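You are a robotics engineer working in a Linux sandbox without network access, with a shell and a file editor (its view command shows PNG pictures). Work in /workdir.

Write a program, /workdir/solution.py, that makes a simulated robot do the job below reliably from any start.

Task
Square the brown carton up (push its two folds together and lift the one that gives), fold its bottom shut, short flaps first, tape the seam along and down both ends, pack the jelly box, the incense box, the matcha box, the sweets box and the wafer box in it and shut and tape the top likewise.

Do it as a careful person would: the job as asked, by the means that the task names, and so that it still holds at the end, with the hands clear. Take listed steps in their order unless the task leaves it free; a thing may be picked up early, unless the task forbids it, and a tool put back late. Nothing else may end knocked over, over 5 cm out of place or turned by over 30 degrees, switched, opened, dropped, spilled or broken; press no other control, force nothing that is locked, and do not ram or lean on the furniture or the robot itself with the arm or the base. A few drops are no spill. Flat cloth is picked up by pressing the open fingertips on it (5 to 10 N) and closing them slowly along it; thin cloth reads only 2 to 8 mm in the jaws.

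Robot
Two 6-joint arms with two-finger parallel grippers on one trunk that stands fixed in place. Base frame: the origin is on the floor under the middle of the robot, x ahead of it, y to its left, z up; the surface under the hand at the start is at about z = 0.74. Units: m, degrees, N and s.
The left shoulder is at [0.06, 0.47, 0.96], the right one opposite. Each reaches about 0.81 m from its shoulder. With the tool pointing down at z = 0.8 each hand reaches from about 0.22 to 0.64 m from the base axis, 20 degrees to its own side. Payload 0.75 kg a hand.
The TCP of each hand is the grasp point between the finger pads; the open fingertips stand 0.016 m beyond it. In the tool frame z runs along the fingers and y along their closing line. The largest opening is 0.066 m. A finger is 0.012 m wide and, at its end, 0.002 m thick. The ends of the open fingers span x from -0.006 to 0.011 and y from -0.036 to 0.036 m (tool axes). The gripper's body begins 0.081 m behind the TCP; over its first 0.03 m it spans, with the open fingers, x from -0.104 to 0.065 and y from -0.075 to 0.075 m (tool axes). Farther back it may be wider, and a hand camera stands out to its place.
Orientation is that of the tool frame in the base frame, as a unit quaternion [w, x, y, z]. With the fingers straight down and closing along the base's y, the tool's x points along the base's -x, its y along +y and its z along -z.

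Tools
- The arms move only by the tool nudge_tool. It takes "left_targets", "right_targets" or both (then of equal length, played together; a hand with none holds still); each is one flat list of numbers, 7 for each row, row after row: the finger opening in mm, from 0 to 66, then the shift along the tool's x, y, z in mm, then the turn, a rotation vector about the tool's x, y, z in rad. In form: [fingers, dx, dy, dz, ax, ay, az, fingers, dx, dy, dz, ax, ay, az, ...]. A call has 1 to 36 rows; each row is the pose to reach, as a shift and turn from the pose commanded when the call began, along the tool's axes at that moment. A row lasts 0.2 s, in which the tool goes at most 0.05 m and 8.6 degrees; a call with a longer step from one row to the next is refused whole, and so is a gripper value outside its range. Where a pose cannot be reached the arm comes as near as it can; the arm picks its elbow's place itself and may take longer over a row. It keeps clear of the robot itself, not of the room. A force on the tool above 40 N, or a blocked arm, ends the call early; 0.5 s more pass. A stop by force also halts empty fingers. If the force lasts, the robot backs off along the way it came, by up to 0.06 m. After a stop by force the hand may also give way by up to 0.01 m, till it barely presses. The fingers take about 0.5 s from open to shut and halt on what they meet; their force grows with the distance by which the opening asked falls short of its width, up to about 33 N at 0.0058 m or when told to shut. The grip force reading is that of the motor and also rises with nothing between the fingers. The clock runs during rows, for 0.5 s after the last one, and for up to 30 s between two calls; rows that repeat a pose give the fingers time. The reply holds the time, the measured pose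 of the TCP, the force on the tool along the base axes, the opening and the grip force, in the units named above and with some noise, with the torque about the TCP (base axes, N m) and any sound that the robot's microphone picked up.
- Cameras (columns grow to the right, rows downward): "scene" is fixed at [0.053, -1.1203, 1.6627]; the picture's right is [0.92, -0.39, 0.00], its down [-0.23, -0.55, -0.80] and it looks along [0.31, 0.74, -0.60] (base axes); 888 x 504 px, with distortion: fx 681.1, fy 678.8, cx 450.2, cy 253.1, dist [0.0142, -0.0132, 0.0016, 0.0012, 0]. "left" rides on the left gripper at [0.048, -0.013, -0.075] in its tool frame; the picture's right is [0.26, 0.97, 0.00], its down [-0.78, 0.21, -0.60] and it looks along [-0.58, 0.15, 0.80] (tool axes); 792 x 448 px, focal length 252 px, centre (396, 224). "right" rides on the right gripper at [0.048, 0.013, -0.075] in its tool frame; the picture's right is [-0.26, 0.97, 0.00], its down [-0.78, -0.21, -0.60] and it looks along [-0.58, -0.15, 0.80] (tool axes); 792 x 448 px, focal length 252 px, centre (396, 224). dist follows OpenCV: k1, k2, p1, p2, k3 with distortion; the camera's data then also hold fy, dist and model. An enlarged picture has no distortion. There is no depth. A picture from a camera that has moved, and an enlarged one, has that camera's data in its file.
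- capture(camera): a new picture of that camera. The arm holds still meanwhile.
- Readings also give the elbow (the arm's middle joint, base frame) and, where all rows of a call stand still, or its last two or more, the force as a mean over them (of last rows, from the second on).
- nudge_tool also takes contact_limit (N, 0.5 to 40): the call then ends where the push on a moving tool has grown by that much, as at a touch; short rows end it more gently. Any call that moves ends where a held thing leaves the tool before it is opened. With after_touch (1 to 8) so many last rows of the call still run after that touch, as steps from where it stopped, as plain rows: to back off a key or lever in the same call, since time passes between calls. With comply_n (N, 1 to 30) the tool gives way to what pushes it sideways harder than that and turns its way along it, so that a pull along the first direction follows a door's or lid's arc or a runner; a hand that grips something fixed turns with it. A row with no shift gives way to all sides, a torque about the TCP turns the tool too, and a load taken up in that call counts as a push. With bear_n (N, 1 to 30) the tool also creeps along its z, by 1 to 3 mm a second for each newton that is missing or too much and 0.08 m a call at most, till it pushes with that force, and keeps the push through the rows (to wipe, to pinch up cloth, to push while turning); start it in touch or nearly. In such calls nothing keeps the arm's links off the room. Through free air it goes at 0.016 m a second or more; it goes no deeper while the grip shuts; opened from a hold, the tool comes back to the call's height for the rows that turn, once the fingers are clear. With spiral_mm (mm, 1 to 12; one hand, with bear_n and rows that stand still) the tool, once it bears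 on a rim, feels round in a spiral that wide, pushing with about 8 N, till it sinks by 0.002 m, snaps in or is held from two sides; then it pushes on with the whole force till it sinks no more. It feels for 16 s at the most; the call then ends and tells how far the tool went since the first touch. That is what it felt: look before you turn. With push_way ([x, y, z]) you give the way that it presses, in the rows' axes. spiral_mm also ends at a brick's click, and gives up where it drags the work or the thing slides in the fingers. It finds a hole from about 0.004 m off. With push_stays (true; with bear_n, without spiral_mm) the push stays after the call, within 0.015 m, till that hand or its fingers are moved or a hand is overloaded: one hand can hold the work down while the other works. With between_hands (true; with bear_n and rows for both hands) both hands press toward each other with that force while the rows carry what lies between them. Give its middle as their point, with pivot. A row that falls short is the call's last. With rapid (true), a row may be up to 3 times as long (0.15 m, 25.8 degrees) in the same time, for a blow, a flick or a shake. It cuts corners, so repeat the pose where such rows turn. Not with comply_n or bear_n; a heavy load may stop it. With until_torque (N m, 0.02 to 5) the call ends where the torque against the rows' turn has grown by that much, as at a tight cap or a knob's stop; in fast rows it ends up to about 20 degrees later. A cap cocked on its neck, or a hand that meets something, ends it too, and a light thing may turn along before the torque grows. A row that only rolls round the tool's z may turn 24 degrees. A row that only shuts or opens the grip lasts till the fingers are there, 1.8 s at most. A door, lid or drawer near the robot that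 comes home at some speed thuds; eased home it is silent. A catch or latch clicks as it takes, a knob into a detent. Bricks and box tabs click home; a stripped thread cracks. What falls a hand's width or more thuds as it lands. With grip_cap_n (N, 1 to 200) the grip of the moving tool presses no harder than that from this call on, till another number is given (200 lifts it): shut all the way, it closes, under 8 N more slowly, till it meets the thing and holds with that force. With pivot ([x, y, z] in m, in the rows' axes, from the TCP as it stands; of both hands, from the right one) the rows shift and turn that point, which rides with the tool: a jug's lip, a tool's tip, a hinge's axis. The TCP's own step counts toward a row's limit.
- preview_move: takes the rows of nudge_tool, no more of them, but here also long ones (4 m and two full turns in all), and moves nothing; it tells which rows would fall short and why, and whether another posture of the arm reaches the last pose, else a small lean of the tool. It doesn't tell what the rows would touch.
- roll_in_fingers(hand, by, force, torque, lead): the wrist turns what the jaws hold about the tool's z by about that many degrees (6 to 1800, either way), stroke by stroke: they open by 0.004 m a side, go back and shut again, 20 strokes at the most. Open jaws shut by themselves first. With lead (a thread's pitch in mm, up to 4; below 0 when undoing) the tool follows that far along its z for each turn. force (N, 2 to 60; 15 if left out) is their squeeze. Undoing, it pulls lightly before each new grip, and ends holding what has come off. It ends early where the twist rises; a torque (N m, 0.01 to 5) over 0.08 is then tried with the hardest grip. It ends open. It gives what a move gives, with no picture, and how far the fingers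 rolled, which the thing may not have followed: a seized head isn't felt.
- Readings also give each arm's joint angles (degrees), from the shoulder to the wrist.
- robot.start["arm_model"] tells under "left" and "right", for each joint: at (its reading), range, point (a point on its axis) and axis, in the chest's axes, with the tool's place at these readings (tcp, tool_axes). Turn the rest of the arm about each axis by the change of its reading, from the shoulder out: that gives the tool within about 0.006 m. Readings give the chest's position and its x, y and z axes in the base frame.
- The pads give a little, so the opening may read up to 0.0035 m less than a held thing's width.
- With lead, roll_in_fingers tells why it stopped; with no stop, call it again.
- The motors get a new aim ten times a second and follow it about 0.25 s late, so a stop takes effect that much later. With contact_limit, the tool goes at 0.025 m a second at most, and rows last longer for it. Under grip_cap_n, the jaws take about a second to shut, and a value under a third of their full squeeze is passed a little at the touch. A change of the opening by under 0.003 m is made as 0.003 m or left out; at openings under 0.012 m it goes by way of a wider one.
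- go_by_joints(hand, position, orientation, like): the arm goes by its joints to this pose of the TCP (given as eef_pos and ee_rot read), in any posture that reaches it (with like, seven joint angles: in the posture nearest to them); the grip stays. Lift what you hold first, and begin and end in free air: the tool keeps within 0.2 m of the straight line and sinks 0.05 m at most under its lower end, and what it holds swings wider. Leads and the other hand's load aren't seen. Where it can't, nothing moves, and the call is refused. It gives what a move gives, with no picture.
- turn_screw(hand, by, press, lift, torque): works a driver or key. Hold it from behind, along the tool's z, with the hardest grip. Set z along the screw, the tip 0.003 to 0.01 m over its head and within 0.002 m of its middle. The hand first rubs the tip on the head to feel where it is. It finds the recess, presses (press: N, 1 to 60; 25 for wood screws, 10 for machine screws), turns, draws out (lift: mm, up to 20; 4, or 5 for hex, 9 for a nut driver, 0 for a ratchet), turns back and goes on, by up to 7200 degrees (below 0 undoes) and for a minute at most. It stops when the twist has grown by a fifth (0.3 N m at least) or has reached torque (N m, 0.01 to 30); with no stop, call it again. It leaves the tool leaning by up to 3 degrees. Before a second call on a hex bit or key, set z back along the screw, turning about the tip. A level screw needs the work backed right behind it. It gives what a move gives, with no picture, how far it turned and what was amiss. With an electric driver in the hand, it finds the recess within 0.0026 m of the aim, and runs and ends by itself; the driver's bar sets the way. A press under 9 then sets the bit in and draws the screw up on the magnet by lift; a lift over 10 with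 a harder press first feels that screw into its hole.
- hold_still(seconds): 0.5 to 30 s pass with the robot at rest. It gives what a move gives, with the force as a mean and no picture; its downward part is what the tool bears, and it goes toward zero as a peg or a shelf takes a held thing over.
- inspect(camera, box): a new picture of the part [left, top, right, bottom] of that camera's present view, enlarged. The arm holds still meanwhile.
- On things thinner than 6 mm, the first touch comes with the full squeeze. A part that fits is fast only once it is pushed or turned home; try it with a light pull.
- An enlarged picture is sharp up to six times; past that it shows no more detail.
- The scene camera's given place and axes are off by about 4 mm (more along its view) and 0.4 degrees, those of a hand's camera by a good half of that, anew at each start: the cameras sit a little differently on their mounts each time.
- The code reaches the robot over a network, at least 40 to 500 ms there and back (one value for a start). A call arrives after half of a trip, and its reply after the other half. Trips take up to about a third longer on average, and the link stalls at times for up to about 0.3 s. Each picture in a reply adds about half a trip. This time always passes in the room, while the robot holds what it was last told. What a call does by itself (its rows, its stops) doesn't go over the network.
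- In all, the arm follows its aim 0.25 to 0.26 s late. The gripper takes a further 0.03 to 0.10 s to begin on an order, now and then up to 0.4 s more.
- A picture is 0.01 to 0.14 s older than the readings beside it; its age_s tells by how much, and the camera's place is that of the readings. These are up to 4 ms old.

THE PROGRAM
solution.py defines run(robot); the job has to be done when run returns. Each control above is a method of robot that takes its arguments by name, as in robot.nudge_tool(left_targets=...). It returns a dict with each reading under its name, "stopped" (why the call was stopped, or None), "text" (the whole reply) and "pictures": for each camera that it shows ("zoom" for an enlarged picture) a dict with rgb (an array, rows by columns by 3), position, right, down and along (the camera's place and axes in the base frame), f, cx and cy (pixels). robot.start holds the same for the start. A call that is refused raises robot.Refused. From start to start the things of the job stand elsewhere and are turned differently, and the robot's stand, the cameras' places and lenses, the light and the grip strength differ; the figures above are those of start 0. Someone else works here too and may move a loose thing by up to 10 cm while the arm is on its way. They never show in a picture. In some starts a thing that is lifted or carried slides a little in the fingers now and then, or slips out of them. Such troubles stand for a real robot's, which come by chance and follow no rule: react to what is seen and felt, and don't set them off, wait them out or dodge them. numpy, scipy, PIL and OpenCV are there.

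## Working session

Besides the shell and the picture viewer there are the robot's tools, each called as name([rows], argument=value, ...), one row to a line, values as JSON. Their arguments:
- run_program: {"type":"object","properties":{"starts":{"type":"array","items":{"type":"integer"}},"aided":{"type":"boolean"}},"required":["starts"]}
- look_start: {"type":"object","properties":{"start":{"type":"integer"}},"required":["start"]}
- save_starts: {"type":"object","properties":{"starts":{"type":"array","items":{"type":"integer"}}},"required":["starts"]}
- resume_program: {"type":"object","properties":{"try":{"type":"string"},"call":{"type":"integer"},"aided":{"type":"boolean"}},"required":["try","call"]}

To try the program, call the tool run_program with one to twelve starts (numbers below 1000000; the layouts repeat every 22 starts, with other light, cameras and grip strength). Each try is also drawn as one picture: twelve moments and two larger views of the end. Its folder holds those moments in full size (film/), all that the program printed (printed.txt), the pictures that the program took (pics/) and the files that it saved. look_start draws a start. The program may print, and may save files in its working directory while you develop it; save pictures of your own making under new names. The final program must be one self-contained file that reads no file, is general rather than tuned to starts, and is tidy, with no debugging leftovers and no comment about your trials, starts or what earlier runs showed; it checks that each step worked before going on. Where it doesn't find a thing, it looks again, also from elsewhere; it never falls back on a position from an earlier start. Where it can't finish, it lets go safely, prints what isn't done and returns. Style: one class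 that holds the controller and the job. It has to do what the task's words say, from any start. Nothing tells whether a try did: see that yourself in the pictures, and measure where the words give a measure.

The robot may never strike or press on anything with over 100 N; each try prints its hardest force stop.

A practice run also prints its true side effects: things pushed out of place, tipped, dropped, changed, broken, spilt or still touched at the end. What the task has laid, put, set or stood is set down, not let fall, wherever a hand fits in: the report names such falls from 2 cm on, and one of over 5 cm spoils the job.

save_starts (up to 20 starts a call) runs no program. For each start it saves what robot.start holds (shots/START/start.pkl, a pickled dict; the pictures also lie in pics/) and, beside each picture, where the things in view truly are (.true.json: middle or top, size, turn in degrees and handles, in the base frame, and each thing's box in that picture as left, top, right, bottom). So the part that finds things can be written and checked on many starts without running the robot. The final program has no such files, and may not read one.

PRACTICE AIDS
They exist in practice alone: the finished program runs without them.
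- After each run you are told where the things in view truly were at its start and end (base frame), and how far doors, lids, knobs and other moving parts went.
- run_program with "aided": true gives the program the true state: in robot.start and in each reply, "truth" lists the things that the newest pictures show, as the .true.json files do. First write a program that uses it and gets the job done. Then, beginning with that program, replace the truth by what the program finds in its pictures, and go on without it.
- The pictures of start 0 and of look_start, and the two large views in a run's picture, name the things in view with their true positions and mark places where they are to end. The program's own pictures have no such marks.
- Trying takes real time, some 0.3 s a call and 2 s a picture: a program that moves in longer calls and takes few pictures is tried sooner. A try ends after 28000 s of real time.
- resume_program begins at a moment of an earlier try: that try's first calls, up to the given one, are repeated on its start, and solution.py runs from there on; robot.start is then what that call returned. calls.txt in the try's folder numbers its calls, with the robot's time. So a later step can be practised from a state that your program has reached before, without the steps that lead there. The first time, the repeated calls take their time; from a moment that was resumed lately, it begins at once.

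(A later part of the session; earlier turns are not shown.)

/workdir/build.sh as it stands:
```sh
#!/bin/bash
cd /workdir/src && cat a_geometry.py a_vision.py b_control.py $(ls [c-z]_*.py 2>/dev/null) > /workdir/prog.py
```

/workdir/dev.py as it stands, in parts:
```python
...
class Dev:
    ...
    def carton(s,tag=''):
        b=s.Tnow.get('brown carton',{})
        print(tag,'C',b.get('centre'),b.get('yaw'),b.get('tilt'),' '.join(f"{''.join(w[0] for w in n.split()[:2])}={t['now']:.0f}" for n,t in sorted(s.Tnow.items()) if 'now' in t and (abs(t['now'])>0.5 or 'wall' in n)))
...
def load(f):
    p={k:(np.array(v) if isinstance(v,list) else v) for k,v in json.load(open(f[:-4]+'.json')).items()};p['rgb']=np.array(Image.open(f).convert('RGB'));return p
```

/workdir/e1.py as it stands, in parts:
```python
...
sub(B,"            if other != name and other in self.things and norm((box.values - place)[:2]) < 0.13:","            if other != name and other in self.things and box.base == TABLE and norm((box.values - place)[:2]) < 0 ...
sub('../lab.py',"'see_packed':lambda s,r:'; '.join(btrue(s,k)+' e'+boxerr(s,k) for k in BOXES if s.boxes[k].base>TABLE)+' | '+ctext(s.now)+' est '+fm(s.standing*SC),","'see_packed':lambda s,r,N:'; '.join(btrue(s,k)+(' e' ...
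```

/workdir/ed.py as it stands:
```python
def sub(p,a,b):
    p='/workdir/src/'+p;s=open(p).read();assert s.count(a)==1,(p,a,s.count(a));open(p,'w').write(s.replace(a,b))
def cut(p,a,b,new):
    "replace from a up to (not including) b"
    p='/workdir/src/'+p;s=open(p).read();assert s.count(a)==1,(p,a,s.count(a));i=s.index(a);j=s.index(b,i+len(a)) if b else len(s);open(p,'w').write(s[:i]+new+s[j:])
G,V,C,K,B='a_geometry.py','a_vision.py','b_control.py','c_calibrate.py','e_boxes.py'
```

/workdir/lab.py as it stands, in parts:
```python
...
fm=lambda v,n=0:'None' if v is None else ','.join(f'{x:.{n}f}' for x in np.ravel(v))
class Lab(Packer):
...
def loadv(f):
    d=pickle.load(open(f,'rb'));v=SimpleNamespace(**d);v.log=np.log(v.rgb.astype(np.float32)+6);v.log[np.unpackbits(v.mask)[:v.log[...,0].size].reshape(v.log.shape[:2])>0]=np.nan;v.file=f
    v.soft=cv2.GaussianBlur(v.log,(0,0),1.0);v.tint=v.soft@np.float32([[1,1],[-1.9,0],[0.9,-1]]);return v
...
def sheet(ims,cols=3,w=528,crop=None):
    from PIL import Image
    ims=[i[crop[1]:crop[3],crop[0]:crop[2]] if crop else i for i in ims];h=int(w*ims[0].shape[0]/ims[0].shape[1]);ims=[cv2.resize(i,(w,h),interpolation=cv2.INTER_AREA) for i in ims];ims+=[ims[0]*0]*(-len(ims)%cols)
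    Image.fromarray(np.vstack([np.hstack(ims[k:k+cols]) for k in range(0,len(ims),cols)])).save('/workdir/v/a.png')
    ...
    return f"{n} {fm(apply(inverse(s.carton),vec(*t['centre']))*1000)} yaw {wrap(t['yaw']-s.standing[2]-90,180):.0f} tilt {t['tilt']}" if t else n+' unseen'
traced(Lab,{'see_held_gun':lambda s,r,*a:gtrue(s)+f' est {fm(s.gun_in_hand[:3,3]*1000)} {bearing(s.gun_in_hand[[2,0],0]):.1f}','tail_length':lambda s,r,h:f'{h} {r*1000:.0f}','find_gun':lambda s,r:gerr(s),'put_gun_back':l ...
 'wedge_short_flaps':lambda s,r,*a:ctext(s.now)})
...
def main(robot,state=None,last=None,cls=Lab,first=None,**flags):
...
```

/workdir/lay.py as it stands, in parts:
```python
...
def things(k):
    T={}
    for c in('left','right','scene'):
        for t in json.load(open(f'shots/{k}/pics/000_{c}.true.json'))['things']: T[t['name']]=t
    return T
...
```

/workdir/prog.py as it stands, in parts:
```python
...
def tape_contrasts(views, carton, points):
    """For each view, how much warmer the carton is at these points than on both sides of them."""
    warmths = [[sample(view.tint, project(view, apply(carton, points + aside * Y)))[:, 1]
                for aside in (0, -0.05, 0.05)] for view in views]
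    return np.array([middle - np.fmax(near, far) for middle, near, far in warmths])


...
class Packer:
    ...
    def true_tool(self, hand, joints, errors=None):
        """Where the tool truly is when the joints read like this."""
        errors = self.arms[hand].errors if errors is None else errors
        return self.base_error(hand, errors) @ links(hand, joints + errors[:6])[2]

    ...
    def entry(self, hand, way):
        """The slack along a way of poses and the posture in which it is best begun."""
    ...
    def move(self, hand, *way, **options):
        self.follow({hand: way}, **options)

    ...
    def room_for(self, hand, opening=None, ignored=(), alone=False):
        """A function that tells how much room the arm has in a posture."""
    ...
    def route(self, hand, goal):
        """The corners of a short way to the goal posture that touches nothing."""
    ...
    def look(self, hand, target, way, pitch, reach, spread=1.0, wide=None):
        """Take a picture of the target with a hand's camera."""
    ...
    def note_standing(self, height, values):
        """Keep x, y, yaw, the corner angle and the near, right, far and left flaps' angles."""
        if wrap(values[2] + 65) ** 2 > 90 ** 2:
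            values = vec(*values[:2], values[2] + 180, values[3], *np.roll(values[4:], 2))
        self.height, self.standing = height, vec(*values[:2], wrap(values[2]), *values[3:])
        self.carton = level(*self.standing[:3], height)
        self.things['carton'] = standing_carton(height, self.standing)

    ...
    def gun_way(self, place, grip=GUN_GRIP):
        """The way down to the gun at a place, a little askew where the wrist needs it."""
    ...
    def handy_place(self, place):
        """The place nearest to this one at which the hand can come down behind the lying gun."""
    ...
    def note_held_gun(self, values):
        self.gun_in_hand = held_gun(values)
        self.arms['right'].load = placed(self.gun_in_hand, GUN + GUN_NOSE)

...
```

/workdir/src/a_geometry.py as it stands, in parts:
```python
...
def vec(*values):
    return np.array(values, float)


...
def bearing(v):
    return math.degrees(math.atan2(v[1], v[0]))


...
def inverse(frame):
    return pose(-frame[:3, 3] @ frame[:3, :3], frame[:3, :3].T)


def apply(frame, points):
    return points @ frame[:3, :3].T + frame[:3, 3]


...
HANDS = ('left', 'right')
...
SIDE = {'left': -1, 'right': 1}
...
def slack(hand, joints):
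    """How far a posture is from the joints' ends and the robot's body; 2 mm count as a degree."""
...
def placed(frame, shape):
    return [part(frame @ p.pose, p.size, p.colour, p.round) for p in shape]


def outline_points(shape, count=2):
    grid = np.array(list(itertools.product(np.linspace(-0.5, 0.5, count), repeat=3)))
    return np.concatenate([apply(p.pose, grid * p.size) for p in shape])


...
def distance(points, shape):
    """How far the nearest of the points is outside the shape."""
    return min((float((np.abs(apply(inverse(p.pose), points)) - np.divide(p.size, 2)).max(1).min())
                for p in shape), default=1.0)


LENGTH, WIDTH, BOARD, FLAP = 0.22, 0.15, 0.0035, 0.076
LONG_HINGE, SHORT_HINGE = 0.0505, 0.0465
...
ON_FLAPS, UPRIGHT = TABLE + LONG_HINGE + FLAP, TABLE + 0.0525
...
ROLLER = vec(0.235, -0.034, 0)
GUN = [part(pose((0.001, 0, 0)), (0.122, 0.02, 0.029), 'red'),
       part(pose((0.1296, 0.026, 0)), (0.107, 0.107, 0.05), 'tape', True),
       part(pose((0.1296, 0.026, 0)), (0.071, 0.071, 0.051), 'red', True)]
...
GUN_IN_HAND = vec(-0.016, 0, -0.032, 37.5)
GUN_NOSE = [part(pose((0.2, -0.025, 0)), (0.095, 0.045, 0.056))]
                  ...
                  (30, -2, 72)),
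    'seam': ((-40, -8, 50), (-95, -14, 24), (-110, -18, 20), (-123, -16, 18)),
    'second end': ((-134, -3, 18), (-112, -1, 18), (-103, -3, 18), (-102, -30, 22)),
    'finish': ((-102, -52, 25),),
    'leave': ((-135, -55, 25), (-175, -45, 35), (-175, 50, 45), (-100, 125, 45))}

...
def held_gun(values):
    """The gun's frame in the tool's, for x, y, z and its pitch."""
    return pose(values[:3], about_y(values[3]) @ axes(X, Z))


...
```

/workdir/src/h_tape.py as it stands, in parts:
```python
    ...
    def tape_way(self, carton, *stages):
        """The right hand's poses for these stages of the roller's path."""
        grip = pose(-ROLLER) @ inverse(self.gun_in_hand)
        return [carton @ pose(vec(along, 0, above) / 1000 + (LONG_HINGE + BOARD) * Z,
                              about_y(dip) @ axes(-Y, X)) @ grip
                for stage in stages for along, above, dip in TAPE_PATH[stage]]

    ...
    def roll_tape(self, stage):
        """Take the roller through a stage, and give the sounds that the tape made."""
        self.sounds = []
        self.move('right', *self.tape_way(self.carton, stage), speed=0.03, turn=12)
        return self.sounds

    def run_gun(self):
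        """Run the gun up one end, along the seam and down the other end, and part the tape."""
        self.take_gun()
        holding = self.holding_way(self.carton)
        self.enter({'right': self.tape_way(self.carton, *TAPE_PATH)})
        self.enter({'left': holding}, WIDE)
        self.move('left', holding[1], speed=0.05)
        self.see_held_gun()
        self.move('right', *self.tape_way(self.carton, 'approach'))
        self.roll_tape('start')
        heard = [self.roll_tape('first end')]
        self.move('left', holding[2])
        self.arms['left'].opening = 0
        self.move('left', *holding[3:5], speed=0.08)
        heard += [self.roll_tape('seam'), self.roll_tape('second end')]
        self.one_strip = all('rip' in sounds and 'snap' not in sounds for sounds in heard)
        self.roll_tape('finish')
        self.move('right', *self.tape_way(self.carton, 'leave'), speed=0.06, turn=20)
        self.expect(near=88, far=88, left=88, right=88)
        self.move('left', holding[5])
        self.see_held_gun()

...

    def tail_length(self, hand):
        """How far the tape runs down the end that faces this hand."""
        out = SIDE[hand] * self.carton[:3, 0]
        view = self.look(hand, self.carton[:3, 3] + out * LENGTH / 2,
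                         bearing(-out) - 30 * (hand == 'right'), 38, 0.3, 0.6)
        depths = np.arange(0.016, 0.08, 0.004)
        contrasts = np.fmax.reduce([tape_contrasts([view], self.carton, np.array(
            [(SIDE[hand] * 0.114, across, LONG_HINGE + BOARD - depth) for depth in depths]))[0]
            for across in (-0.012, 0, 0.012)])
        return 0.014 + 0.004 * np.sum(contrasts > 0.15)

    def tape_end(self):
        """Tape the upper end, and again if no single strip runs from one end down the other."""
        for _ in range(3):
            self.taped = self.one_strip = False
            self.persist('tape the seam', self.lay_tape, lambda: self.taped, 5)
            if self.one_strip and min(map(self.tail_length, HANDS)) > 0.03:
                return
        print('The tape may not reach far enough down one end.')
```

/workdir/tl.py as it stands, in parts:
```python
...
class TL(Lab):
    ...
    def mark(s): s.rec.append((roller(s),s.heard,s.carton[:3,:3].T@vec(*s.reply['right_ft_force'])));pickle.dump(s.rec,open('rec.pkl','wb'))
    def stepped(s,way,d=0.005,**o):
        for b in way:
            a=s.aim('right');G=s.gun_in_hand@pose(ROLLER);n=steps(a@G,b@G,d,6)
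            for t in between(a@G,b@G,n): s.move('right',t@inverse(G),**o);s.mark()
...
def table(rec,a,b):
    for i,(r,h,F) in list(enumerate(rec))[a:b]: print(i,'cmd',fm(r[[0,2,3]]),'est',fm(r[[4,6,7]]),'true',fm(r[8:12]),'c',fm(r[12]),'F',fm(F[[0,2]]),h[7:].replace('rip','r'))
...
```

```bash
cd /workdir; grep -v '^ *File\|^    ' runs/103*/log.txt | cut -c1-150
```

```text
#557 true 386,-172,-32,92,53,89,52,89 err -1,0,0,-0,0,2,1,2 score 156  
#567 see_held_gun H -16,1,-31 th 37.6 a 0.5 o 21.7 est -17,0,-34 37.1
#573 see_held_gun H -17,-1,-31 th 37.2 a 0.1 o 21.7 est -16,0,-33 36.8
[start call 574 t=1744]
   !577 heard: snap, rip
[seam call 590 t=1780]
0 cmd 125,-50,85 est 126,-62,85 true 127,-7,-63,85 c 1 F 13,-4 
1 cmd 87,-50,85 est 106,-59,82 true 127,-6,-61,76 c 1 F 15,-5 r
2 cmd 87,-30,85 est 105,-40,83 true 126,-5,-43,76 c 1 F 8,-12 snap, r
3 cmd 87,-5,85 est 104,-16,83 true 127,-4,-18,76 c 1 F 7,-12 r
4 cmd 90,5,85 est 104,-5,83 true 127,-5,-8,76 c 1 F 5,-12 
5 cmd 98,13,85 est 104,7,84 true 122,-5,4,79 c 1 F -7,-9 
6 cmd 100,23,83 est 104,11,83 true 122,-5,8,78 c 1 F 5,-10 
7 cmd 92,16,81 est 104,7,80 true 123,-3,5,74 c 1 F 14,-1 
8 cmd 88,2,79 est 104,3,77 true 121,-3,2,72 c 1 F 12,3 
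9 cmd 30,-2,72 est 37,5,71 true 82,17,11,61 c -10 F 5,5 r
10 cmd -40,-8,50 est -36,-5,49 true 4,8,13,40 c -10 F 5,-1 r, r, r, r, r
11 cmd -95,-14,24 est -94,-13,24 true -66,2,12,15 c -10 F 9,2 r, r, r
12 cmd -110,-18,20 est -108,-13,19 true -81,0,14,11 c -10 F 9,3 r
13 cmd -123,-16,18 est -121,-14,17 true -96,0,13,9 c -10 F 10,3 r
14 cmd -127,-12,18 est -125,-11,17 true -101,-1,11,11 c -10 F 7,-1 
15 cmd -130,-7,18 est -129,-9,17 true -105,-2,12,11 c -10 F 5,-5 
16 cmd -134,-3,18 est -133,-3,17 true -111,-4,11,13 c -10 F 2,-6 
17 cmd -128,-2,18 est -130,-2,17 true -109,-2,12,12 c -10 F -14,-4 
18 cmd -123,-2,18 est -121,-1,17 true -101,-1,12,12 c -10 F -11,-5 
19 cmd -117,-1,18 est -117,-1,17 true -95,-1,12,12 c -10 F -12,-6 
20 cmd -112,-1,18 est -111,-1,17 true -89,1,12,12 c -10 F -11,-5 
21 cmd -107,-2,18 est -105,-1,17 true -84,1,12,12 c -10 F -10,-5 r
22 cmd -103,-3,18 est -101,-1,16 true -79,0,13,12 c -10 F -11,-5 
23 cmd -103,-8,19 est -100,-2,17 true -78,2,13,12 c -10 F -10,-3 
24 cmd -103,-14,20 est -99,-5,17 true -76,3,14,11 c -10 F -10,-3 
25 cmd -102,-19,20 est -99,-9,18 true -73,3,13,11 c -10 F -10,-2 
26 cmd -102,-25,21 est -99,-10,18 true -73,4,13,11 c -10 F -10,0 
27 cmd -102,-30,22 est -96,-14,18 true -70,4,11,11 c -10 F -10,1 r
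28 cmd -102,-36,23 est -96,-16,19 true -69,7,12,10 c -10 F -9,3 
29 cmd -102,-41,23 est -96,-19,19 true -67,9,13,9 c -10 F -11,4 
30 cmd -102,-46,24 est -96,-20,19 true -67,9,13,9 c -10 F -8,6 
31 cmd -102,-52,25 est -96,-24,20 true -66,11,11,9 c -10 F -9,6 
Traceback (most recent call last):
SystemError
```

```bash
cd /workdir && python - <<'E'
from ed import *
sub('a_geometry.py',"""(-110, -18, 20), (-123, -16, 18)),
    'second end': ((-134, -3, 18), (-112, -1, 18), (-103, -3, 18), (-102, -30, 22)),
    'finish': ((-102, -52, 25),),
    'leave': ((-135, -55, 25), (-175, -45, 35),""","""(-110, -18, 20), (-130, -16, 18), (-146, -10, 18),
             (-162, -3, 18)),
    'second end': ((-112, -3, 18), (-103, -5, 18), (-102, -30, 22), (-102, -52, 25)),
    'leave': ((-145, -55, 25), (-180, -45, 35),""")
sub('a_geometry.py',"(-175, 50, 45), (-100, 125, 45))}","(-180, 50, 45), (-100, 125, 45))}")
sub('h_tape.py',"""        heard = [self.roll_tape('first end')]
""","""        up = self.roll_tape('first end')
""")
sub('h_tape.py',"""        heard += [self.roll_tape('seam'), self.roll_tape('second end')]
        self.one_strip = all('rip' in sounds and 'snap' not in sounds for sounds in heard)
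        self.roll_tape('finish')
""","""        along, down = self.roll_tape('seam'), self.roll_tape('second end')
        self.one_strip = set(up) == set(along) == set(down[:1]) == {'rip'}
""")
cut('h_tape.py',"    def tail_length(self, hand):","    def tape_end",'''    def has_tail(self, hand):
        """Whether the tape runs well down the end that faces this hand."""
        out = SIDE[hand] * self.carton[:3, 0]
        view = self.look(hand, self.carton[:3, 3] + out * LENGTH / 2,
                         bearing(-out) - 30 * (hand == 'right'), 38, 0.3, 0.6)
        contrasts = np.fmax.reduce([tape_contrasts([view], self.carton, np.array(
            [(SIDE[hand] * 0.114, across, LONG_HINGE + BOARD - depth)
             for depth in np.linspace(0.018, 0.038, 6)]))[0] for across in (-0.012, 0, 0.012)])
        return np.sum(contrasts > 0.15) >= 5

''')
sub('h_tape.py',"min(map(self.tail_length, HANDS)) > 0.03","all(map(self.has_tail, HANDS))")
sub('../lab.py',"'tail_length':lambda s,r,h:f'{h} {r*1000:.0f}'","'has_tail':lambda s,r,h:f'{h} {r}'")
E
./build.sh; cat > solution.py <<'E'
import sys;sys.path.insert(0,'/workdir')
from tl import *
def run(robot):
    s=TL(robot,'103:seam');s.rec=[];sys.stdout=open('log.txt','w',buffering=1)
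    s.stepped(s.tape_way(s.carton,'seam')[-3:]+s.tape_way(s.carton,'second end'),0.008,speed=0.03,turn=12)
    s.stepped(s.tape_way(s.carton,'leave')[:2],0.02,speed=0.06,turn=20);table(s.rec,0,99)
E
cat > /tmp/a.py <<'E'
from lab import *
import re
for r in sorted(glob.glob('runs/098_start*')+glob.glob('runs/102_start*')):
    L=open(r+'/log.txt').read();o=[]
    for n,h,t in re.findall(r'#(\d+) tail_length (\w+) (\d+)',L):
        v=loadv(f'{r}/v{int(n):04d}_{h}.pkl')
        try: st=pickle.load(open(f'{r}/st_{"taped" if int(n)<480 else "done"}.pkl','rb'));C=st['carton']
        except Exception: continue
        c=np.fmax.reduce([tape_contrasts([v],C,np.array([(SIDE[h]*.114,a,LONG_HINGE+BOARD-d) for d in np.linspace(.018,.038,6)]))[0] for a in(-.012,0,.012)])
        o.append(f'{h[0]}{t}:{np.sort(c)[1]:.2f}/{np.sum(c>.15)}')
    print(r[5:],*o)
E
python - < /tmp/a.py
```

```text
098_start0
098_start1
098_start2 l62:0.93/6 r62:0.35/6
098_start3 l62:0.87/6 r62:0.44/6 l78:0.85/6 r78:0.56/6
098_start4 l62:0.86/6 r62:0.42/6
098_start5 l62:0.92/6 r62:0.62/6 l78:0.86/6 r78:0.72/6
098_start6 l58:0.87/6 r62:0.38/6 l78:0.78/6 r78:0.63/6
098_start9
102_start0 l62:0.86/6 r66:0.35/6 l46:-0.05/0 r78:0.59/6
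102_start1 l62:0.88/6 r62:0.35/6 l58:-0.02/1 r78:0.65/6
102_start11
102_start12 l62:0.91/6 r62:0.46/6 l78:0.89/6 r78:0.42/6
102_start13 l62:0.89/6 r62:0.54/6 l50:-0.02/0 r78:0.66/6
102_start2 l62:0.92/6 r62:0.34/6 l78:0.87/6 r78:0.54/6
102_start4 l62:0.89/6 r62:0.43/6
102_start7 l62:0.89/6 r62:0.39/6 l78:0.87/6 r78:0.60/6
102_start8 l62:0.89/6 r62:0.49/6 l46:-0.03/0 r78:0.56/6
102_start9 l62:0.91/6 r66:0.49/6
```

resume_program(try="103_start0", call=590, aided=true)

```text
start 0: the program crashed; ended at 1781 s after 1 calls; force stops 0; side effects: gift carton back top is still touched; gift carton front top is still touched; picture: runs/104_start0/film.png
truly, at the start (base frame, m): brown carton middle [0.373, -0.259, 0.742], turned -17.0 degrees; jelly box middle [0.39, 0.201, 0.756], turned -97.0 degrees; brown carton inside top [0.36, -0.301, 0.818], turned -17.0 degrees; incense box middle [0.49, 0.07, 0.754], turned -10.0 degrees; matcha box middle [0.4, -0.028, 0.759], turned 94.0 degrees; sweets box middle [0.314, 0.076, 0.756], turned -152.0 degrees; wafer box middle [0.543, 0.2, 0.758], turned -148.0 degrees; brown carton front bottom flap middle [0.347, -0.344, 0.742], turned to 0.0 degrees (shut 90.0, open 0.0); brown carton left bottom flap middle [0.315, -0.33, 0.748], turned to 0.0 degrees (shut 90.0, open 0.0); brown carton back bottom flap middle [0.491, -0.386, 0.751], turned to 0.0 degrees (shut 90.0, open 0.0); brown carton left wall middle [0.339, -0.249, 0.748], turned to 2.0 degrees (shut 90.0, open 0.0); brown carton back wall middle [0.516, -0.301, 0.751], turned to 178.0 degrees (shut 90.0, open 0.0); brown carton right bottom flap middle [0.526, -0.393, 0.744], turned to -0.0 degrees (shut 90.0, open 0.0); red tape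 gun middle [0.445, -0.561, 0.769], turned 0.0 degrees; brown carton left top flap middle [0.363, -0.167, 0.748], turned to 0.0 degrees (shut 90.0, open 0.0); brown carton front top flap middle [0.398, -0.173, 0.742], turned to 0.0 degrees (shut 90.0, open 0.0)
truly, at the end (base frame, m): brown carton middle [0.361, -0.193, 0.792], turned 125.0 degrees; brown carton right top flap middle [0.382, -0.085, 0.84], turned to 88.8 degrees (shut 90.0, open 0.0); brown carton front top flap middle [0.386, -0.176, 0.867], turned to 51.1 degrees (shut 90.0, open 0.0); brown carton back top flap middle [0.458, -0.119, 0.864], turned to 57.1 degrees (shut 90.0, open 0.0); brown carton right wall middle [0.359, -0.054, 0.792], turned to 87.6 degrees (shut 90.0, open 0.0); brown carton back wall middle [0.484, -0.1, 0.792], turned to 92.4 degrees (shut 90.0, open 0.0); brown carton left top flap middle [0.463, -0.208, 0.84], turned to 88.7 degrees (shut 90.0, open 0.0); brown carton left wall middle [0.486, -0.238, 0.792], turned to 87.6 degrees (shut 90.0, open 0.0)
truly, parts that move: brown carton front bottom flap turns from 90 (shut) to 0 (open) degrees: 0 at the start, 0 to 0 on the way, 0 at the end; brown carton left bottom flap turns from 90 (shut) to 0 (open) degrees: 0 at the start, 0 to 0 on the way, 0 at the end; brown carton back bottom flap turns from 90 (shut) to 0 (open) degrees: 0 at the start, 0 to 0 on the way, 0 at the end; brown carton left wall turns from 90 (shut) to 0 (open) degrees: 2 at the start, 2 to 87.7 on the way, 87.6 at the end; brown carton back wall turns from 90 (shut) to 0 (open) degrees: 178 at the start, 92.3 to 178 on the way, 92.4 at the end; brown carton right bottom flap turns from 90 (shut) to 0 (open) degrees: -0 at the start, -0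 to 89.7 on the way, 89.7 at the end; brown carton left top flap turns from 90 (shut) to 0 (open) degrees: 0 at the start, 0 to 89.6 on the way, 88.7 at the end; brown carton front top flap turns from 90 (shut) to 0 (open) degrees: 0 at the start, 0 to 87 on the way, 51.1 at the end
Traceback (most recent call last):
  File "solution.py", line 5, in run
    s.stepped(s.tape_way(s.carton,'seam')[-3:]+s.tape_way(s.carton,'second end'),0.008,speed=0.03,turn=12)
    ~~~~~~~~~^^^^^^^^^^^^^^^^^^^^^^^^^^^^^^^^^^^^^^^^^^^^^^^^^^^^^^^^^^^^^^^^^^^^^^^^^^^^^^^^^^^^^^^^^^^^^
  File "/workdir/tl.py", line 20, in stepped
    for t in between(a@G,b@G,n): s.move('right',t@inverse(G),**o);s.mark()
                                                                  ~~~~~~^^
  File "/workdir/tl.py", line 16, in mark
    def mark(s): s.rec.append((roller(s),s.heard,s.carton[:3,:3].T@vec(*s.reply['right_ft_force'])));pickle.dump(s.rec,open('rec.pkl','wb'))
                               ~~~~~~^^^
  File "/workdir/tl.py", line 5, in roller
    N=s.now;g=N['red tape gun'];c,R,w,m=ctrue(N);u=R[:,0]*np.sign(R[:,0]@s.carton[:3,0]);C=pose(m+(LONG_HINGE+BOARD)*Z,axes(Z,u));B=inverse(C)
              ~^^^^^^^^^^^^^^^^
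KeyError: 'red tape gun'
```

```bash
cd /workdir; grep -v '^ *File\|^    ' runs/104*/log.txt | cut -c1-150
```

```text
(no output)
```

```bash
cd /workdir && wc -l runs/103_start0/calls.txt; sed -n '545,550p' runs/103_start0/calls.txt | cut -c1-100; tail -22 runs/103_start0/calls.txt | cut -c1-90 | head -5; tail -2 runs/103_start0/calls.txt | cut -c1-90;  tail -3 runs/104_start0/calls.txt | cut -c1-120; tail -2 runs/102_start0/calls.txt | cut -c1-90; ls runs/104_start0 runs/104_start0/film
```

```text
608 runs/103_start0/calls.txt
545 1648.0 s capture
546 1652.7 s nudge_tool
547 1652.9 s capture
548 1660.7 s nudge_tool
549 1664.5 s nudge_tool
550 1665.9 s nudge_tool
587 1771.4 s nudge_tool
588 1777.0 s nudge_tool
589 1778.7 s nudge_tool
590 1780.1 s nudge_tool
591 1781.5 s nudge_tool
607 1797.0 s nudge_tool
608 1797.9 s nudge_tool
589 1778.6 s nudge_tool
590 1779.6 s nudge_tool
591 1781.0 s nudge_tool
616 1889.4 s nudge_tool
617 1896.2 s nudge_tool
runs/104_start0:
calls.txt
film
film.png
log.txt
printed.txt
solution.py

runs/104_start0/film:
00_1653s.png
01_1653s.png
02_1653s.png
03_1741s.png
04_1741s.png
05_1741s.png
06_1741s.png
07_1741s.png
08_1741s.png
09_1781s.png
10_1781s.png
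11_1781s.png
```

```bash
cd /workdir && cat > solution.py <<'E'
import sys;sys.path.insert(0,'/workdir')
from tl import *
class S(TL):
    def roll_tape(s,stage):
        if stage=='start': s.rec=[]
        s.sounds=[];W=s.tape_way(s.carton,stage)
        if stage=='second end': s.stepped(W,0.012,speed=0.03,turn=12);table(s.rec,9,99);s.rec=None
        else:
            for w in W: s.move('right',w,speed=0.03,turn=12);s.mark()
        print(stage,s.sounds)
        return s.sounds
def run(robot):
    main(robot,'102_start0:shut2',cls=S)
E
```

```text
(no output)
```

resume_program(try="102_start0", call=547, aided=true)

```text
start 0: the program ran to its end; ended at 2026 s after 139 calls; force stops 12, the hardest at 63 N; side effects: none; picture: runs/105_start0/film.png
truly, at the start (base frame, m): brown carton middle [0.373, -0.259, 0.742], turned -17.0 degrees; jelly box middle [0.39, 0.201, 0.756], turned -97.0 degrees; brown carton inside top [0.36, -0.301, 0.818], turned -17.0 degrees; incense box middle [0.49, 0.07, 0.754], turned -10.0 degrees; matcha box middle [0.4, -0.028, 0.759], turned 94.0 degrees; sweets box middle [0.314, 0.076, 0.756], turned -152.0 degrees; wafer box middle [0.543, 0.2, 0.758], turned -148.0 degrees; brown carton front bottom flap middle [0.347, -0.344, 0.742], turned to 0.0 degrees (shut 90.0, open 0.0); brown carton left bottom flap middle [0.315, -0.33, 0.748], turned to 0.0 degrees (shut 90.0, open 0.0); brown carton back bottom flap middle [0.491, -0.386, 0.751], turned to 0.0 degrees (shut 90.0, open 0.0); brown carton left wall middle [0.339, -0.249, 0.748], turned to 2.0 degrees (shut 90.0, open 0.0); brown carton back wall middle [0.516, -0.301, 0.751], turned to 178.0 degrees (shut 90.0, open 0.0); brown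 carton right bottom flap middle [0.526, -0.393, 0.744], turned to -0.0 degrees (shut 90.0, open 0.0); red tape gun middle [0.445, -0.561, 0.769], turned 0.0 degrees; brown carton left top flap middle [0.363, -0.167, 0.748], turned to 0.0 degrees (shut 90.0, open 0.0); brown carton front top flap middle [0.398, -0.173, 0.742], turned to 0.0 degrees (shut 90.0, open 0.0)
truly, at the end (base frame, m): brown carton middle [0.342, -0.229, 0.792], turned 151.0 degrees; matcha box middle [0.451, -0.204, 0.766], turned -117.0 degrees; sweets box middle [0.374, -0.165, 0.792], turned -117.0 degrees; red tape gun middle [0.446, -0.55, 0.769], turned -2.0 degrees; brown carton front top flap middle [0.361, -0.196, 0.844], turned to 88.8 degrees (shut 90.0, open 0.0); brown carton left top flap middle [0.441, -0.198, 0.839], turned to 90.0 degrees (shut 90.0, open 0.0); brown carton left wall middle [0.475, -0.215, 0.792], turned to 87.7 degrees (shut 90.0, open 0.0); brown carton right top flap middle [0.313, -0.124, 0.839], turned to 90.0 degrees (shut 90.0, open 0.0); brown carton back top flap middle [0.393, -0.126, 0.843], turned to 90.3 degrees (shut 90.0, open 0.0)
truly, parts that move: brown carton front bottom flap turns from 90 (shut) to 0 (open) degrees: 0 at the start, 0 to 90 on the way, 90 at the end; brown carton left bottom flap turns from 90 (shut) to 0 (open) degrees: 0 at the start, 0 to 0 on the way, 0 at the end; brown carton back bottom flap turns from 90 (shut) to 0 (open) degrees: 0 at the start, 0 to 0 on the way, 0 at the end; brown carton left wall turns from 90 (shut) to 0 (open) degrees: 2 at the start, 2 to 87.7 on the way, 87.7 at the end; brown carton back wall turns from 90 (shut) to 0 (open) degrees: 178 at the start, 92.3 to 178 on the way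, 92.3 at the end; brown carton right bottom flap turns from 90 (shut) to 0 (open) degrees: -0 at the start, -0 to 89.7 on the way, 89.7 at the end; brown carton left top flap turns from 90 (shut) to 0 (open) degrees: 0 at the start, 0 to 90 on the way, 90 at the end; brown carton front top flap turns from 90 (shut) to 0 (open) degrees: 0 at the start, 0 to 88.8 on the way, 88.8 at the end
Not done: taping the top | troubles 13 cpu 89
```

```bash
cd /workdir; grep -v '^ *File\|^    ' runs/105*/log.txt | cut -c1-150
```

```text
#557 true 386,-172,-32,92,53,89,52,89 err -1,0,0,-0,0,2,1,3 score 162  
#567 see_held_gun H -15,1,-31 th 36.9 a 0.9 o 21.7 est -16,0,-33 37.0
#573 see_held_gun H -13,-1,-27 th 34.2 a 0.6 o 21.7 est -13,0,-31 34.0
   !577 heard: snap, rip
start ['rip', 'snap', 'rip']
first end ['rip', 'rip']
seam ['rip', 'rip', 'rip', 'rip', 'rip', 'rip', 'rip', 'rip', 'rip', 'rip']
   !601 heard: snap, rip
9 cmd 30,-2,72 est 44,5,70 true 94,17,11,60 c -14 F 2,4 r
10 cmd -40,-8,50 est -36,-5,49 true 8,8,12,40 c -14 F 5,-0 r, r, r, r
11 cmd -95,-14,24 est -94,-13,24 true -61,3,11,16 c -14 F 9,2 r, r, r, r
12 cmd -110,-18,20 est -109,-14,19 true -77,1,13,11 c -14 F 10,4 r
13 cmd -130,-16,18 est -128,-14,17 true -98,1,11,10 c -14 F 10,2 r
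14 cmd -146,-10,18 est -148,-15,18 true -130,-4,-19,20 c -14 F 11,-1 
15 cmd -162,-3,18 est -163,-9,19 true -145,-6,-12,20 c -14 F 11,-1 
16 cmd -152,-3,18 est -152,-16,18 true -134,-5,-19,19 c -14 F -13,-11 
17 cmd -142,-3,18 est -143,-17,18 true -125,-5,-19,19 c -14 F -13,-11 
18 cmd -132,-3,18 est -141,-17,19 true -125,-6,-23,21 c -13 F -15,-10 r
19 cmd -122,-3,18 est -136,-16,19 true -125,-5,-27,23 c -12 F -20,-9 
20 cmd -112,-3,18 est -129,-14,19 true -126,-6,-26,23 c -4 F -20,-7 
21 cmd -103,-5,18 est -125,-15,20 true -126,-1,-31,25 c -4 F -22,-6 
22 cmd -103,-13,19 est -124,-22,21 true -126,-1,-38,26 c -3 F -22,-6 
23 cmd -102,-22,21 est -124,-30,22 true -126,-1,-46,28 c -3 F -20,-6 r
24 cmd -102,-30,22 est -123,-38,24 true -127,-2,-55,30 c -3 F -22,-5 snap, r
25 cmd -102,-41,23 est -123,-51,26 true -126,-2,-66,31 c -3 F -20,-7 r
26 cmd -102,-52,25 est -122,-60,27 true -127,-2,-76,32 c -3 F -20,-6 
second end ['rip', 'rip', 'snap', 'rip', 'rip']
   !604 heard: snap
#606 see_held_gun H -10,-4,-25 th 33.6 a -3.5 o 22.2 est -7,-0,-17 33.2
   !610 stopped in row 6 (right hand): the force on the tool passed its limit at 63 N (the readings are from after the stop); the commanded pose is no
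#610 put_gun_back RAISED a move was cut short: stopped in row 6 (right hand): the force on the tool passed its limit at 63 N (the readings are from af
Trouble: a move was cut short: stopped in row 6 (right hand): the force on the tool passed its limit at 63 N (the readings are from after the stop); t
   !616 stopped in row 6 (right hand): the force on the tool passed its limit at 54 N (the readings are from after the stop); the commanded pose is no
#616 put_gun_back RAISED a move was cut short: stopped in row 6 (right hand): the force on the tool passed its limit at 54 N (the readings are from af
Trouble: a move was cut short: stopped in row 6 (right hand): the force on the tool passed its limit at 54 N (the readings are from after the stop); t
   !622 stopped in row 6 (right hand): the force on the tool passed its limit at 42 N (the readings are from after the stop); the commanded pose is no
#622 put_gun_back RAISED a move was cut short: stopped in row 6 (right hand): the force on the tool passed its limit at 42 N (the readings are from af
Trouble: a move was cut short: stopped in row 6 (right hand): the force on the tool passed its limit at 42 N (the readings are from after the stop); t
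   !628 stopped in row 6 (right hand): the force on the tool passed its limit at 53 N (the readings are from after the stop); the commanded pose is no
#628 put_gun_back RAISED a move was cut short: stopped in row 6 (right hand): the force on the tool passed its limit at 53 N (the readings are from af
Trouble: a move was cut short: stopped in row 6 (right hand): the force on the tool passed its limit at 53 N (the readings are from after the stop); t
   !634 stopped in row 6 (right hand): the force on the tool passed its limit at 52 N (the readings are from after the stop); the commanded pose is no
#634 put_gun_back RAISED a move was cut short: stopped in row 6 (right hand): the force on the tool passed its limit at 52 N (the readings are from af
Trouble: a move was cut short: stopped in row 6 (right hand): the force on the tool passed its limit at 52 N (the readings are from after the stop); t
   !640 stopped in row 6 (right hand): the force on the tool passed its limit at 52 N (the readings are from after the stop); the commanded pose is no
#640 put_gun_back RAISED a move was cut short: stopped in row 6 (right hand): the force on the tool passed its limit at 52 N (the readings are from af
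Trouble: a move was cut short: stopped in row 6 (right hand): the force on the tool passed its limit at 52 N (the readings are from after the stop); t
Trouble: the tape gun could not be put back
   !647 stopped in row 6 (right hand): the force on the tool passed its limit at 58 N (the readings are from after the stop); the commanded pose is no
#647 put_gun_back RAISED a move was cut short: stopped in row 6 (right hand): the force on the tool passed its limit at 58 N (the readings are from af
Trouble: a move was cut short: stopped in row 6 (right hand): the force on the tool passed its limit at 58 N (the readings are from after the stop); t
   !653 stopped in row 6 (right hand): the force on the tool passed its limit at 46 N (the readings are from after the stop); the commanded pose is no
#653 put_gun_back RAISED a move was cut short: stopped in row 6 (right hand): the force on the tool passed its limit at 46 N (the readings are from af
Trouble: a move was cut short: stopped in row 6 (right hand): the force on the tool passed its limit at 46 N (the readings are from after the stop); t
   !659 stopped in row 6 (right hand): the force on the tool passed its limit at 44 N (the readings are from after the stop); the commanded pose is no
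#659 put_gun_back RAISED a move was cut short: stopped in row 6 (right hand): the force on the tool passed its limit at 44 N (the readings are from af
Trouble: a move was cut short: stopped in row 6 (right hand): the force on the tool passed its limit at 44 N (the readings are from after the stop); t
   !665 stopped in row 6 (right hand): the force on the tool passed its limit at 53 N (the readings are from after the stop); the commanded pose is no
#665 put_gun_back RAISED a move was cut short: stopped in row 6 (right hand): the force on the tool passed its limit at 53 N (the readings are from af
Trouble: a move was cut short: stopped in row 6 (right hand): the force on the tool passed its limit at 53 N (the readings are from after the stop); t
   !671 stopped in row 6 (right hand): the force on the tool passed its limit at 43 N (the readings are from after the stop); the commanded pose is no
#671 put_gun_back RAISED a move was cut short: stopped in row 6 (right hand): the force on the tool passed its limit at 43 N (the readings are from af
Trouble: a move was cut short: stopped in row 6 (right hand): the force on the tool passed its limit at 43 N (the readings are from after the stop); t
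   !677 stopped in row 6 (right hand): the force on the tool passed its limit at 41 N (the readings are from after the stop); the commanded pose is no
#677 put_gun_back RAISED a move was cut short: stopped in row 6 (right hand): the force on the tool passed its limit at 41 N (the readings are from af
Trouble: a move was cut short: stopped in row 6 (right hand): the force on the tool passed its limit at 41 N (the readings are from after the stop); t
Not done: taping the top
```

```bash
cd /workdir; sed -n '736,745p' runs/102_start9/calls.txt; ls runs/102_start9/film runs/102_start9/v07[345]*; cat > /tmp/a.py <<'E'
from lab import *
V=[loadv(f) for f in sorted(glob.glob('runs/102_start9/v07[345]*'))][:6]
for v in V: print(v.file[-20:],v.truth['red tape gun'])
sheet([v.rgb if v.name!='scene' else cv2.resize(v.rgb,(792,448)) for v in V],3,460)
E
python - < /tmp/a.py | cut -c1-260; grep -v "^     q" runs/102_start11/log.txt | cut -c1-150 | head -40
```

```text
736 2198.9 s nudge_tool
737 2200.7 s nudge_tool
738 2200.9 s capture
739 2213.5 s nudge_tool
740 2215.9 s nudge_tool
741 2218.2 s nudge_tool
742 2219.6 s nudge_tool
743 2220.9 s nudge_tool
744 2226.6 s nudge_tool
745 2231.2 s nudge_tool
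runs/102_start9/v0738_right.pkl
runs/102_start9/v0747_right.pkl
runs/102_start9/v0749_right.pkl
runs/102_start9/v0751_right.pkl
runs/102_start9/v0753_right.pkl
runs/102_start9/v0755_right.pkl
runs/102_start9/v0757_right.pkl

runs/102_start9/film:
00_0s.png
01_52s.png
02_134s.png
03_222s.png
04_354s.png
05_541s.png
06_865s.png
07_1077s.png
08_1346s.png
09_1660s.png
10_2159s.png
11_2554s.png
art9/v0738_right.pkl {'name': 'red tape gun', 'centre': [0.236, -0.088, 1.093], 'size': [0.307, 0.125, 0.058], 'yaw': -34.0, 'tilt': 87, 'foot_top_z': [0.934, 1.251], 'handles': [[0.174, -0.047, 1.152]]}
art9/v0747_right.pkl {'name': 'red tape gun', 'centre': [0.375, -0.276, 0.782], 'size': [0.307, 0.125, 0.058], 'yaw': 163.0, 'tilt': 92, 'foot_top_z': [0.706, 0.858], 'handles': [[0.463, -0.303, 0.757]]}
art9/v0749_right.pkl {'name': 'red tape gun', 'centre': [0.375, -0.276, 0.782], 'size': [0.307, 0.125, 0.058], 'yaw': 163.0, 'tilt': 92, 'foot_top_z': [0.706, 0.858], 'handles': [[0.463, -0.303, 0.757]]}
art9/v0751_right.pkl {'name': 'red tape gun', 'centre': [0.375, -0.276, 0.782], 'size': [0.307, 0.125, 0.058], 'yaw': 163.0, 'tilt': 92, 'foot_top_z': [0.706, 0.858], 'handles': [[0.463, -0.303, 0.757]]}
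art9/v0753_right.pkl {'name': 'red tape gun', 'centre': [0.375, -0.276, 0.782], 'size': [0.307, 0.125, 0.058], 'yaw': 163.0, 'tilt': 92, 'foot_top_z': [0.706, 0.858], 'handles': [[0.463, -0.303, 0.757]]}
art9/v0755_right.pkl {'name': 'red tape gun', 'centre': [0.375, -0.276, 0.782], 'size': [0.307, 0.125, 0.058], 'yaw': 163.0, 'tilt': 92, 'foot_top_z': [0.706, 0.858], 'handles': [[0.463, -0.303, 0.757]]}
#50 calibrate 422.3,-267.5,-119.3,2.0 | root 427,-265 yaw -119.2 +n tilt 0 w 2 
[cal call 50 t=156]
#55 find_gun at 325,-707,14 true 330,-707,769,14.0 tilt 0
#62 find_boxes j:-3,-2,-1 i:-3,-4,-0 m:-2,-1,-1 s:-12,-22,1 w:-2,1,0
[found call 62 t=203]
#64 shift_box sweets l 0/0 off 2,-123,-24 err -4,-1,0
#76 shift_box sweets l 0/0 off -0,-0,0 err -3,-1,0
#81 find_boxes w:-4,-2,0
#81 shift_box wafer l 0/0 off -290,-231,-75 err -4,-2,0
#86 find_boxes w:-4,-2,-0
#86 shift_box wafer l 0/0 off -290,-231,-75 err -4,-2,-0
#91 find_boxes w:-4,-2,0
#91 shift_box wafer l 0/0 off -290,-231,-75 err -4,-2,0
#104 shift_box jelly l 0/0 off -1,2,-0 err -4,-3,-0
#116 shift_box matcha l 24/-0 off 1,-4,-0 err -4,-0,-0
#129 shift_box incense r -24/5 off -3,0,0 err -3,-2,-1
#142 shift_box incense l 0/0 off 0,-1,-0 err -4,-2,-0
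#148 find_boxes w:-3,-2,-0
#148 shift_box wafer l 0/0 off -289,-231,-75 err -3,-2,-0
#153 find_boxes w:-4,-2,-0
#153 shift_box wafer l 0/0 off -290,-231,-75 err -4,-2,-0
#158 find_boxes w:-3,-2,0
#158 shift_box wafer l 0/0 off -289,-231,-75 err -3,-2,0
#163 find_boxes w:-4,-2,-0
#163 shift_box wafer l 0/0 off -290,-231,-75 err -4,-2,-0
#168 find_boxes w:-4,-2,-0
#168 shift_box wafer l 0/0 off -290,-231,-75 err -4,-2,-0
#173 find_boxes w:-4,-2,-0
#173 shift_box wafer l 0/0 off -290,-231,-75 err -4,-2,-0
#178 find_boxes w:-4,-2,-0
#178 shift_box wafer l 0/0 off -290,-231,-75 err -4,-2,-0
#183 find_boxes w:-3,-2,-0
#183 shift_box wafer l 0/0 off -289,-231,-75 err -3,-2,-0
#188 find_boxes w:-4,-1,-0
#188 shift_box wafer l 0/0 off -290,-230,-75 err -4,-1,-0
#193 find_boxes w:-4,-2,-0
#193 shift_box wafer l 0/0 off -290,-231,-75 err -4,-2,-0
#198 find_boxes w:-4,-2,-0
#198 shift_box wafer l 0/0 off -290,-231,-75 err -4,-2,-0
#203 find_boxes w:-4,-2,-0
```

View /workdir/v/a.png

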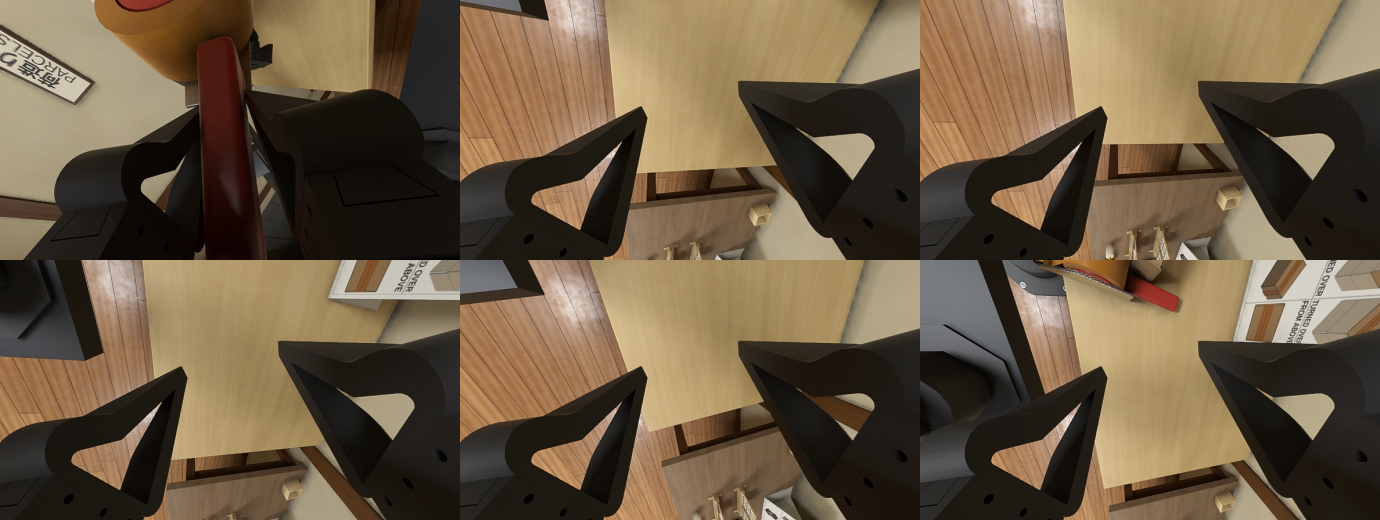

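```bash
cd /workdir && cat > /tmp/a.py <<'E'
from lab import *
s=Lab(None,'102_start9:shut2');v=loadv('runs/102_start9/v0738_right.pkl');s.note_standing(UPRIGHT,vec(.371,-.172,-30,92,88,88,88,88))
s.note_held_gun(vec(-.014,0,-.017,36.7));s.arms['right'].joints=v.joints;s.arms['right'].opening=0;s.things.pop('gun',0)
print('from',fm(v.joints),fm(s.true_tool('right',v.joints)[:3,3]*1000))
way=s.gun_way(s.handy_place(s.gun_home),inverse(s.gun_in_hand));g=s.entry('right',way)[1];print('to',fm(g))
for k in range(3): print([fm(q) for q in s.route('right',g)])
for q in (vec(42,-5,119,-4,86,18),vec(27,-10,118,10,77,11)):
    T=s.true_tool('right',q);G=T@held_gun(GUN_IN_HAND);P=outline_points(placed(G,GUN+GUN_NOSE),4)
    print('tcp',fm(T[:3,3]*1000),'z',fm(T[:3,2],2),'roller',fm(apply(G,ROLLER)*1000),'low',fm(P[P[:,2].argmin()]*1000),'room',s.room_for('right')(q),'carton',distance(P,s.things['carton']),slack('right',q))
E
python - < /tmp/a.py; sed -n '/^def slack/,/^def /p' src/a_geometry.py; grep -n "^HOME\|^ASIDE" src/a_geometry.py; grep -A3 '!739' runs/102_start9/log.txt | cut -c1-400
```

```text
from 93,3,90,-54,80,30 198,-53,1129
to -41,2,140,100,35,54
['93,3,90,-54,80,30', '57,-36,94,-12,59,-15', '-41,2,140,100,35,54']
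['93,3,90,-54,80,30', '40,-15,106,-18,48,30', '-9,-28,122,44,32,32', '-41,2,140,100,35,54']
['93,3,90,-54,80,30', '50,-32,89,-2,79,4', '-41,2,140,100,35,54']
tcp 253,-317,954 z -0.17,-0.28,-0.94 roller 102,-389,840 low 103,-379,808 room 0.051882459817566784 carton 0.10656154689090072 40.0
tcp 296,-313,977 z -0.12,0.11,-0.99 roller 147,-305,839 low 167,-327,807 room 0.05058141592157683 carton 0.08491191029380118 46.41917301220109
def slack(hand, joints):
    """How far a posture is from the joints' ends and the robot's body; 2 mm count as a degree."""
    x, y, z = apply(links(hand, joints)[2], HAND_POINTS).T
    radius = np.hypot(x - SHOULDER[hand][0], y - SHOULDER[hand][1])
    room = min(np.max([x - 0.18, z - 0.842, np.abs(y) - 0.66], axis=0).min(),
               np.maximum(radius - 0.12, z - 1.0).min(), radius[-4:].mean() - 0.13)
    return min((joints - LOWER_LIMITS).min(), (UPPER_LIMITS - joints).min(), joints[2] - 25,
               172 - joints[2], room * 500)


def sag(hand, joints):
152:HOME = vec(0, -25, 115, 0, 85, 0)
153:ASIDE = vec(70, -25, 115, 0, 85, 0)
   !739 stopped in row 21 (right hand): the arm was blocked; the commanded pose is now the measured one
     q 42,-5,119,-4,86,18 F4,-4,-0
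#739 put_gun_back RAISED a move was cut short: stopped in row 21 (right hand): the arm was blocked; the commanded pose is now the measured one
Trouble: a move was cut short: stopped in row 21 (right hand): the arm was blocked; the commanded pose is now the measured one
```

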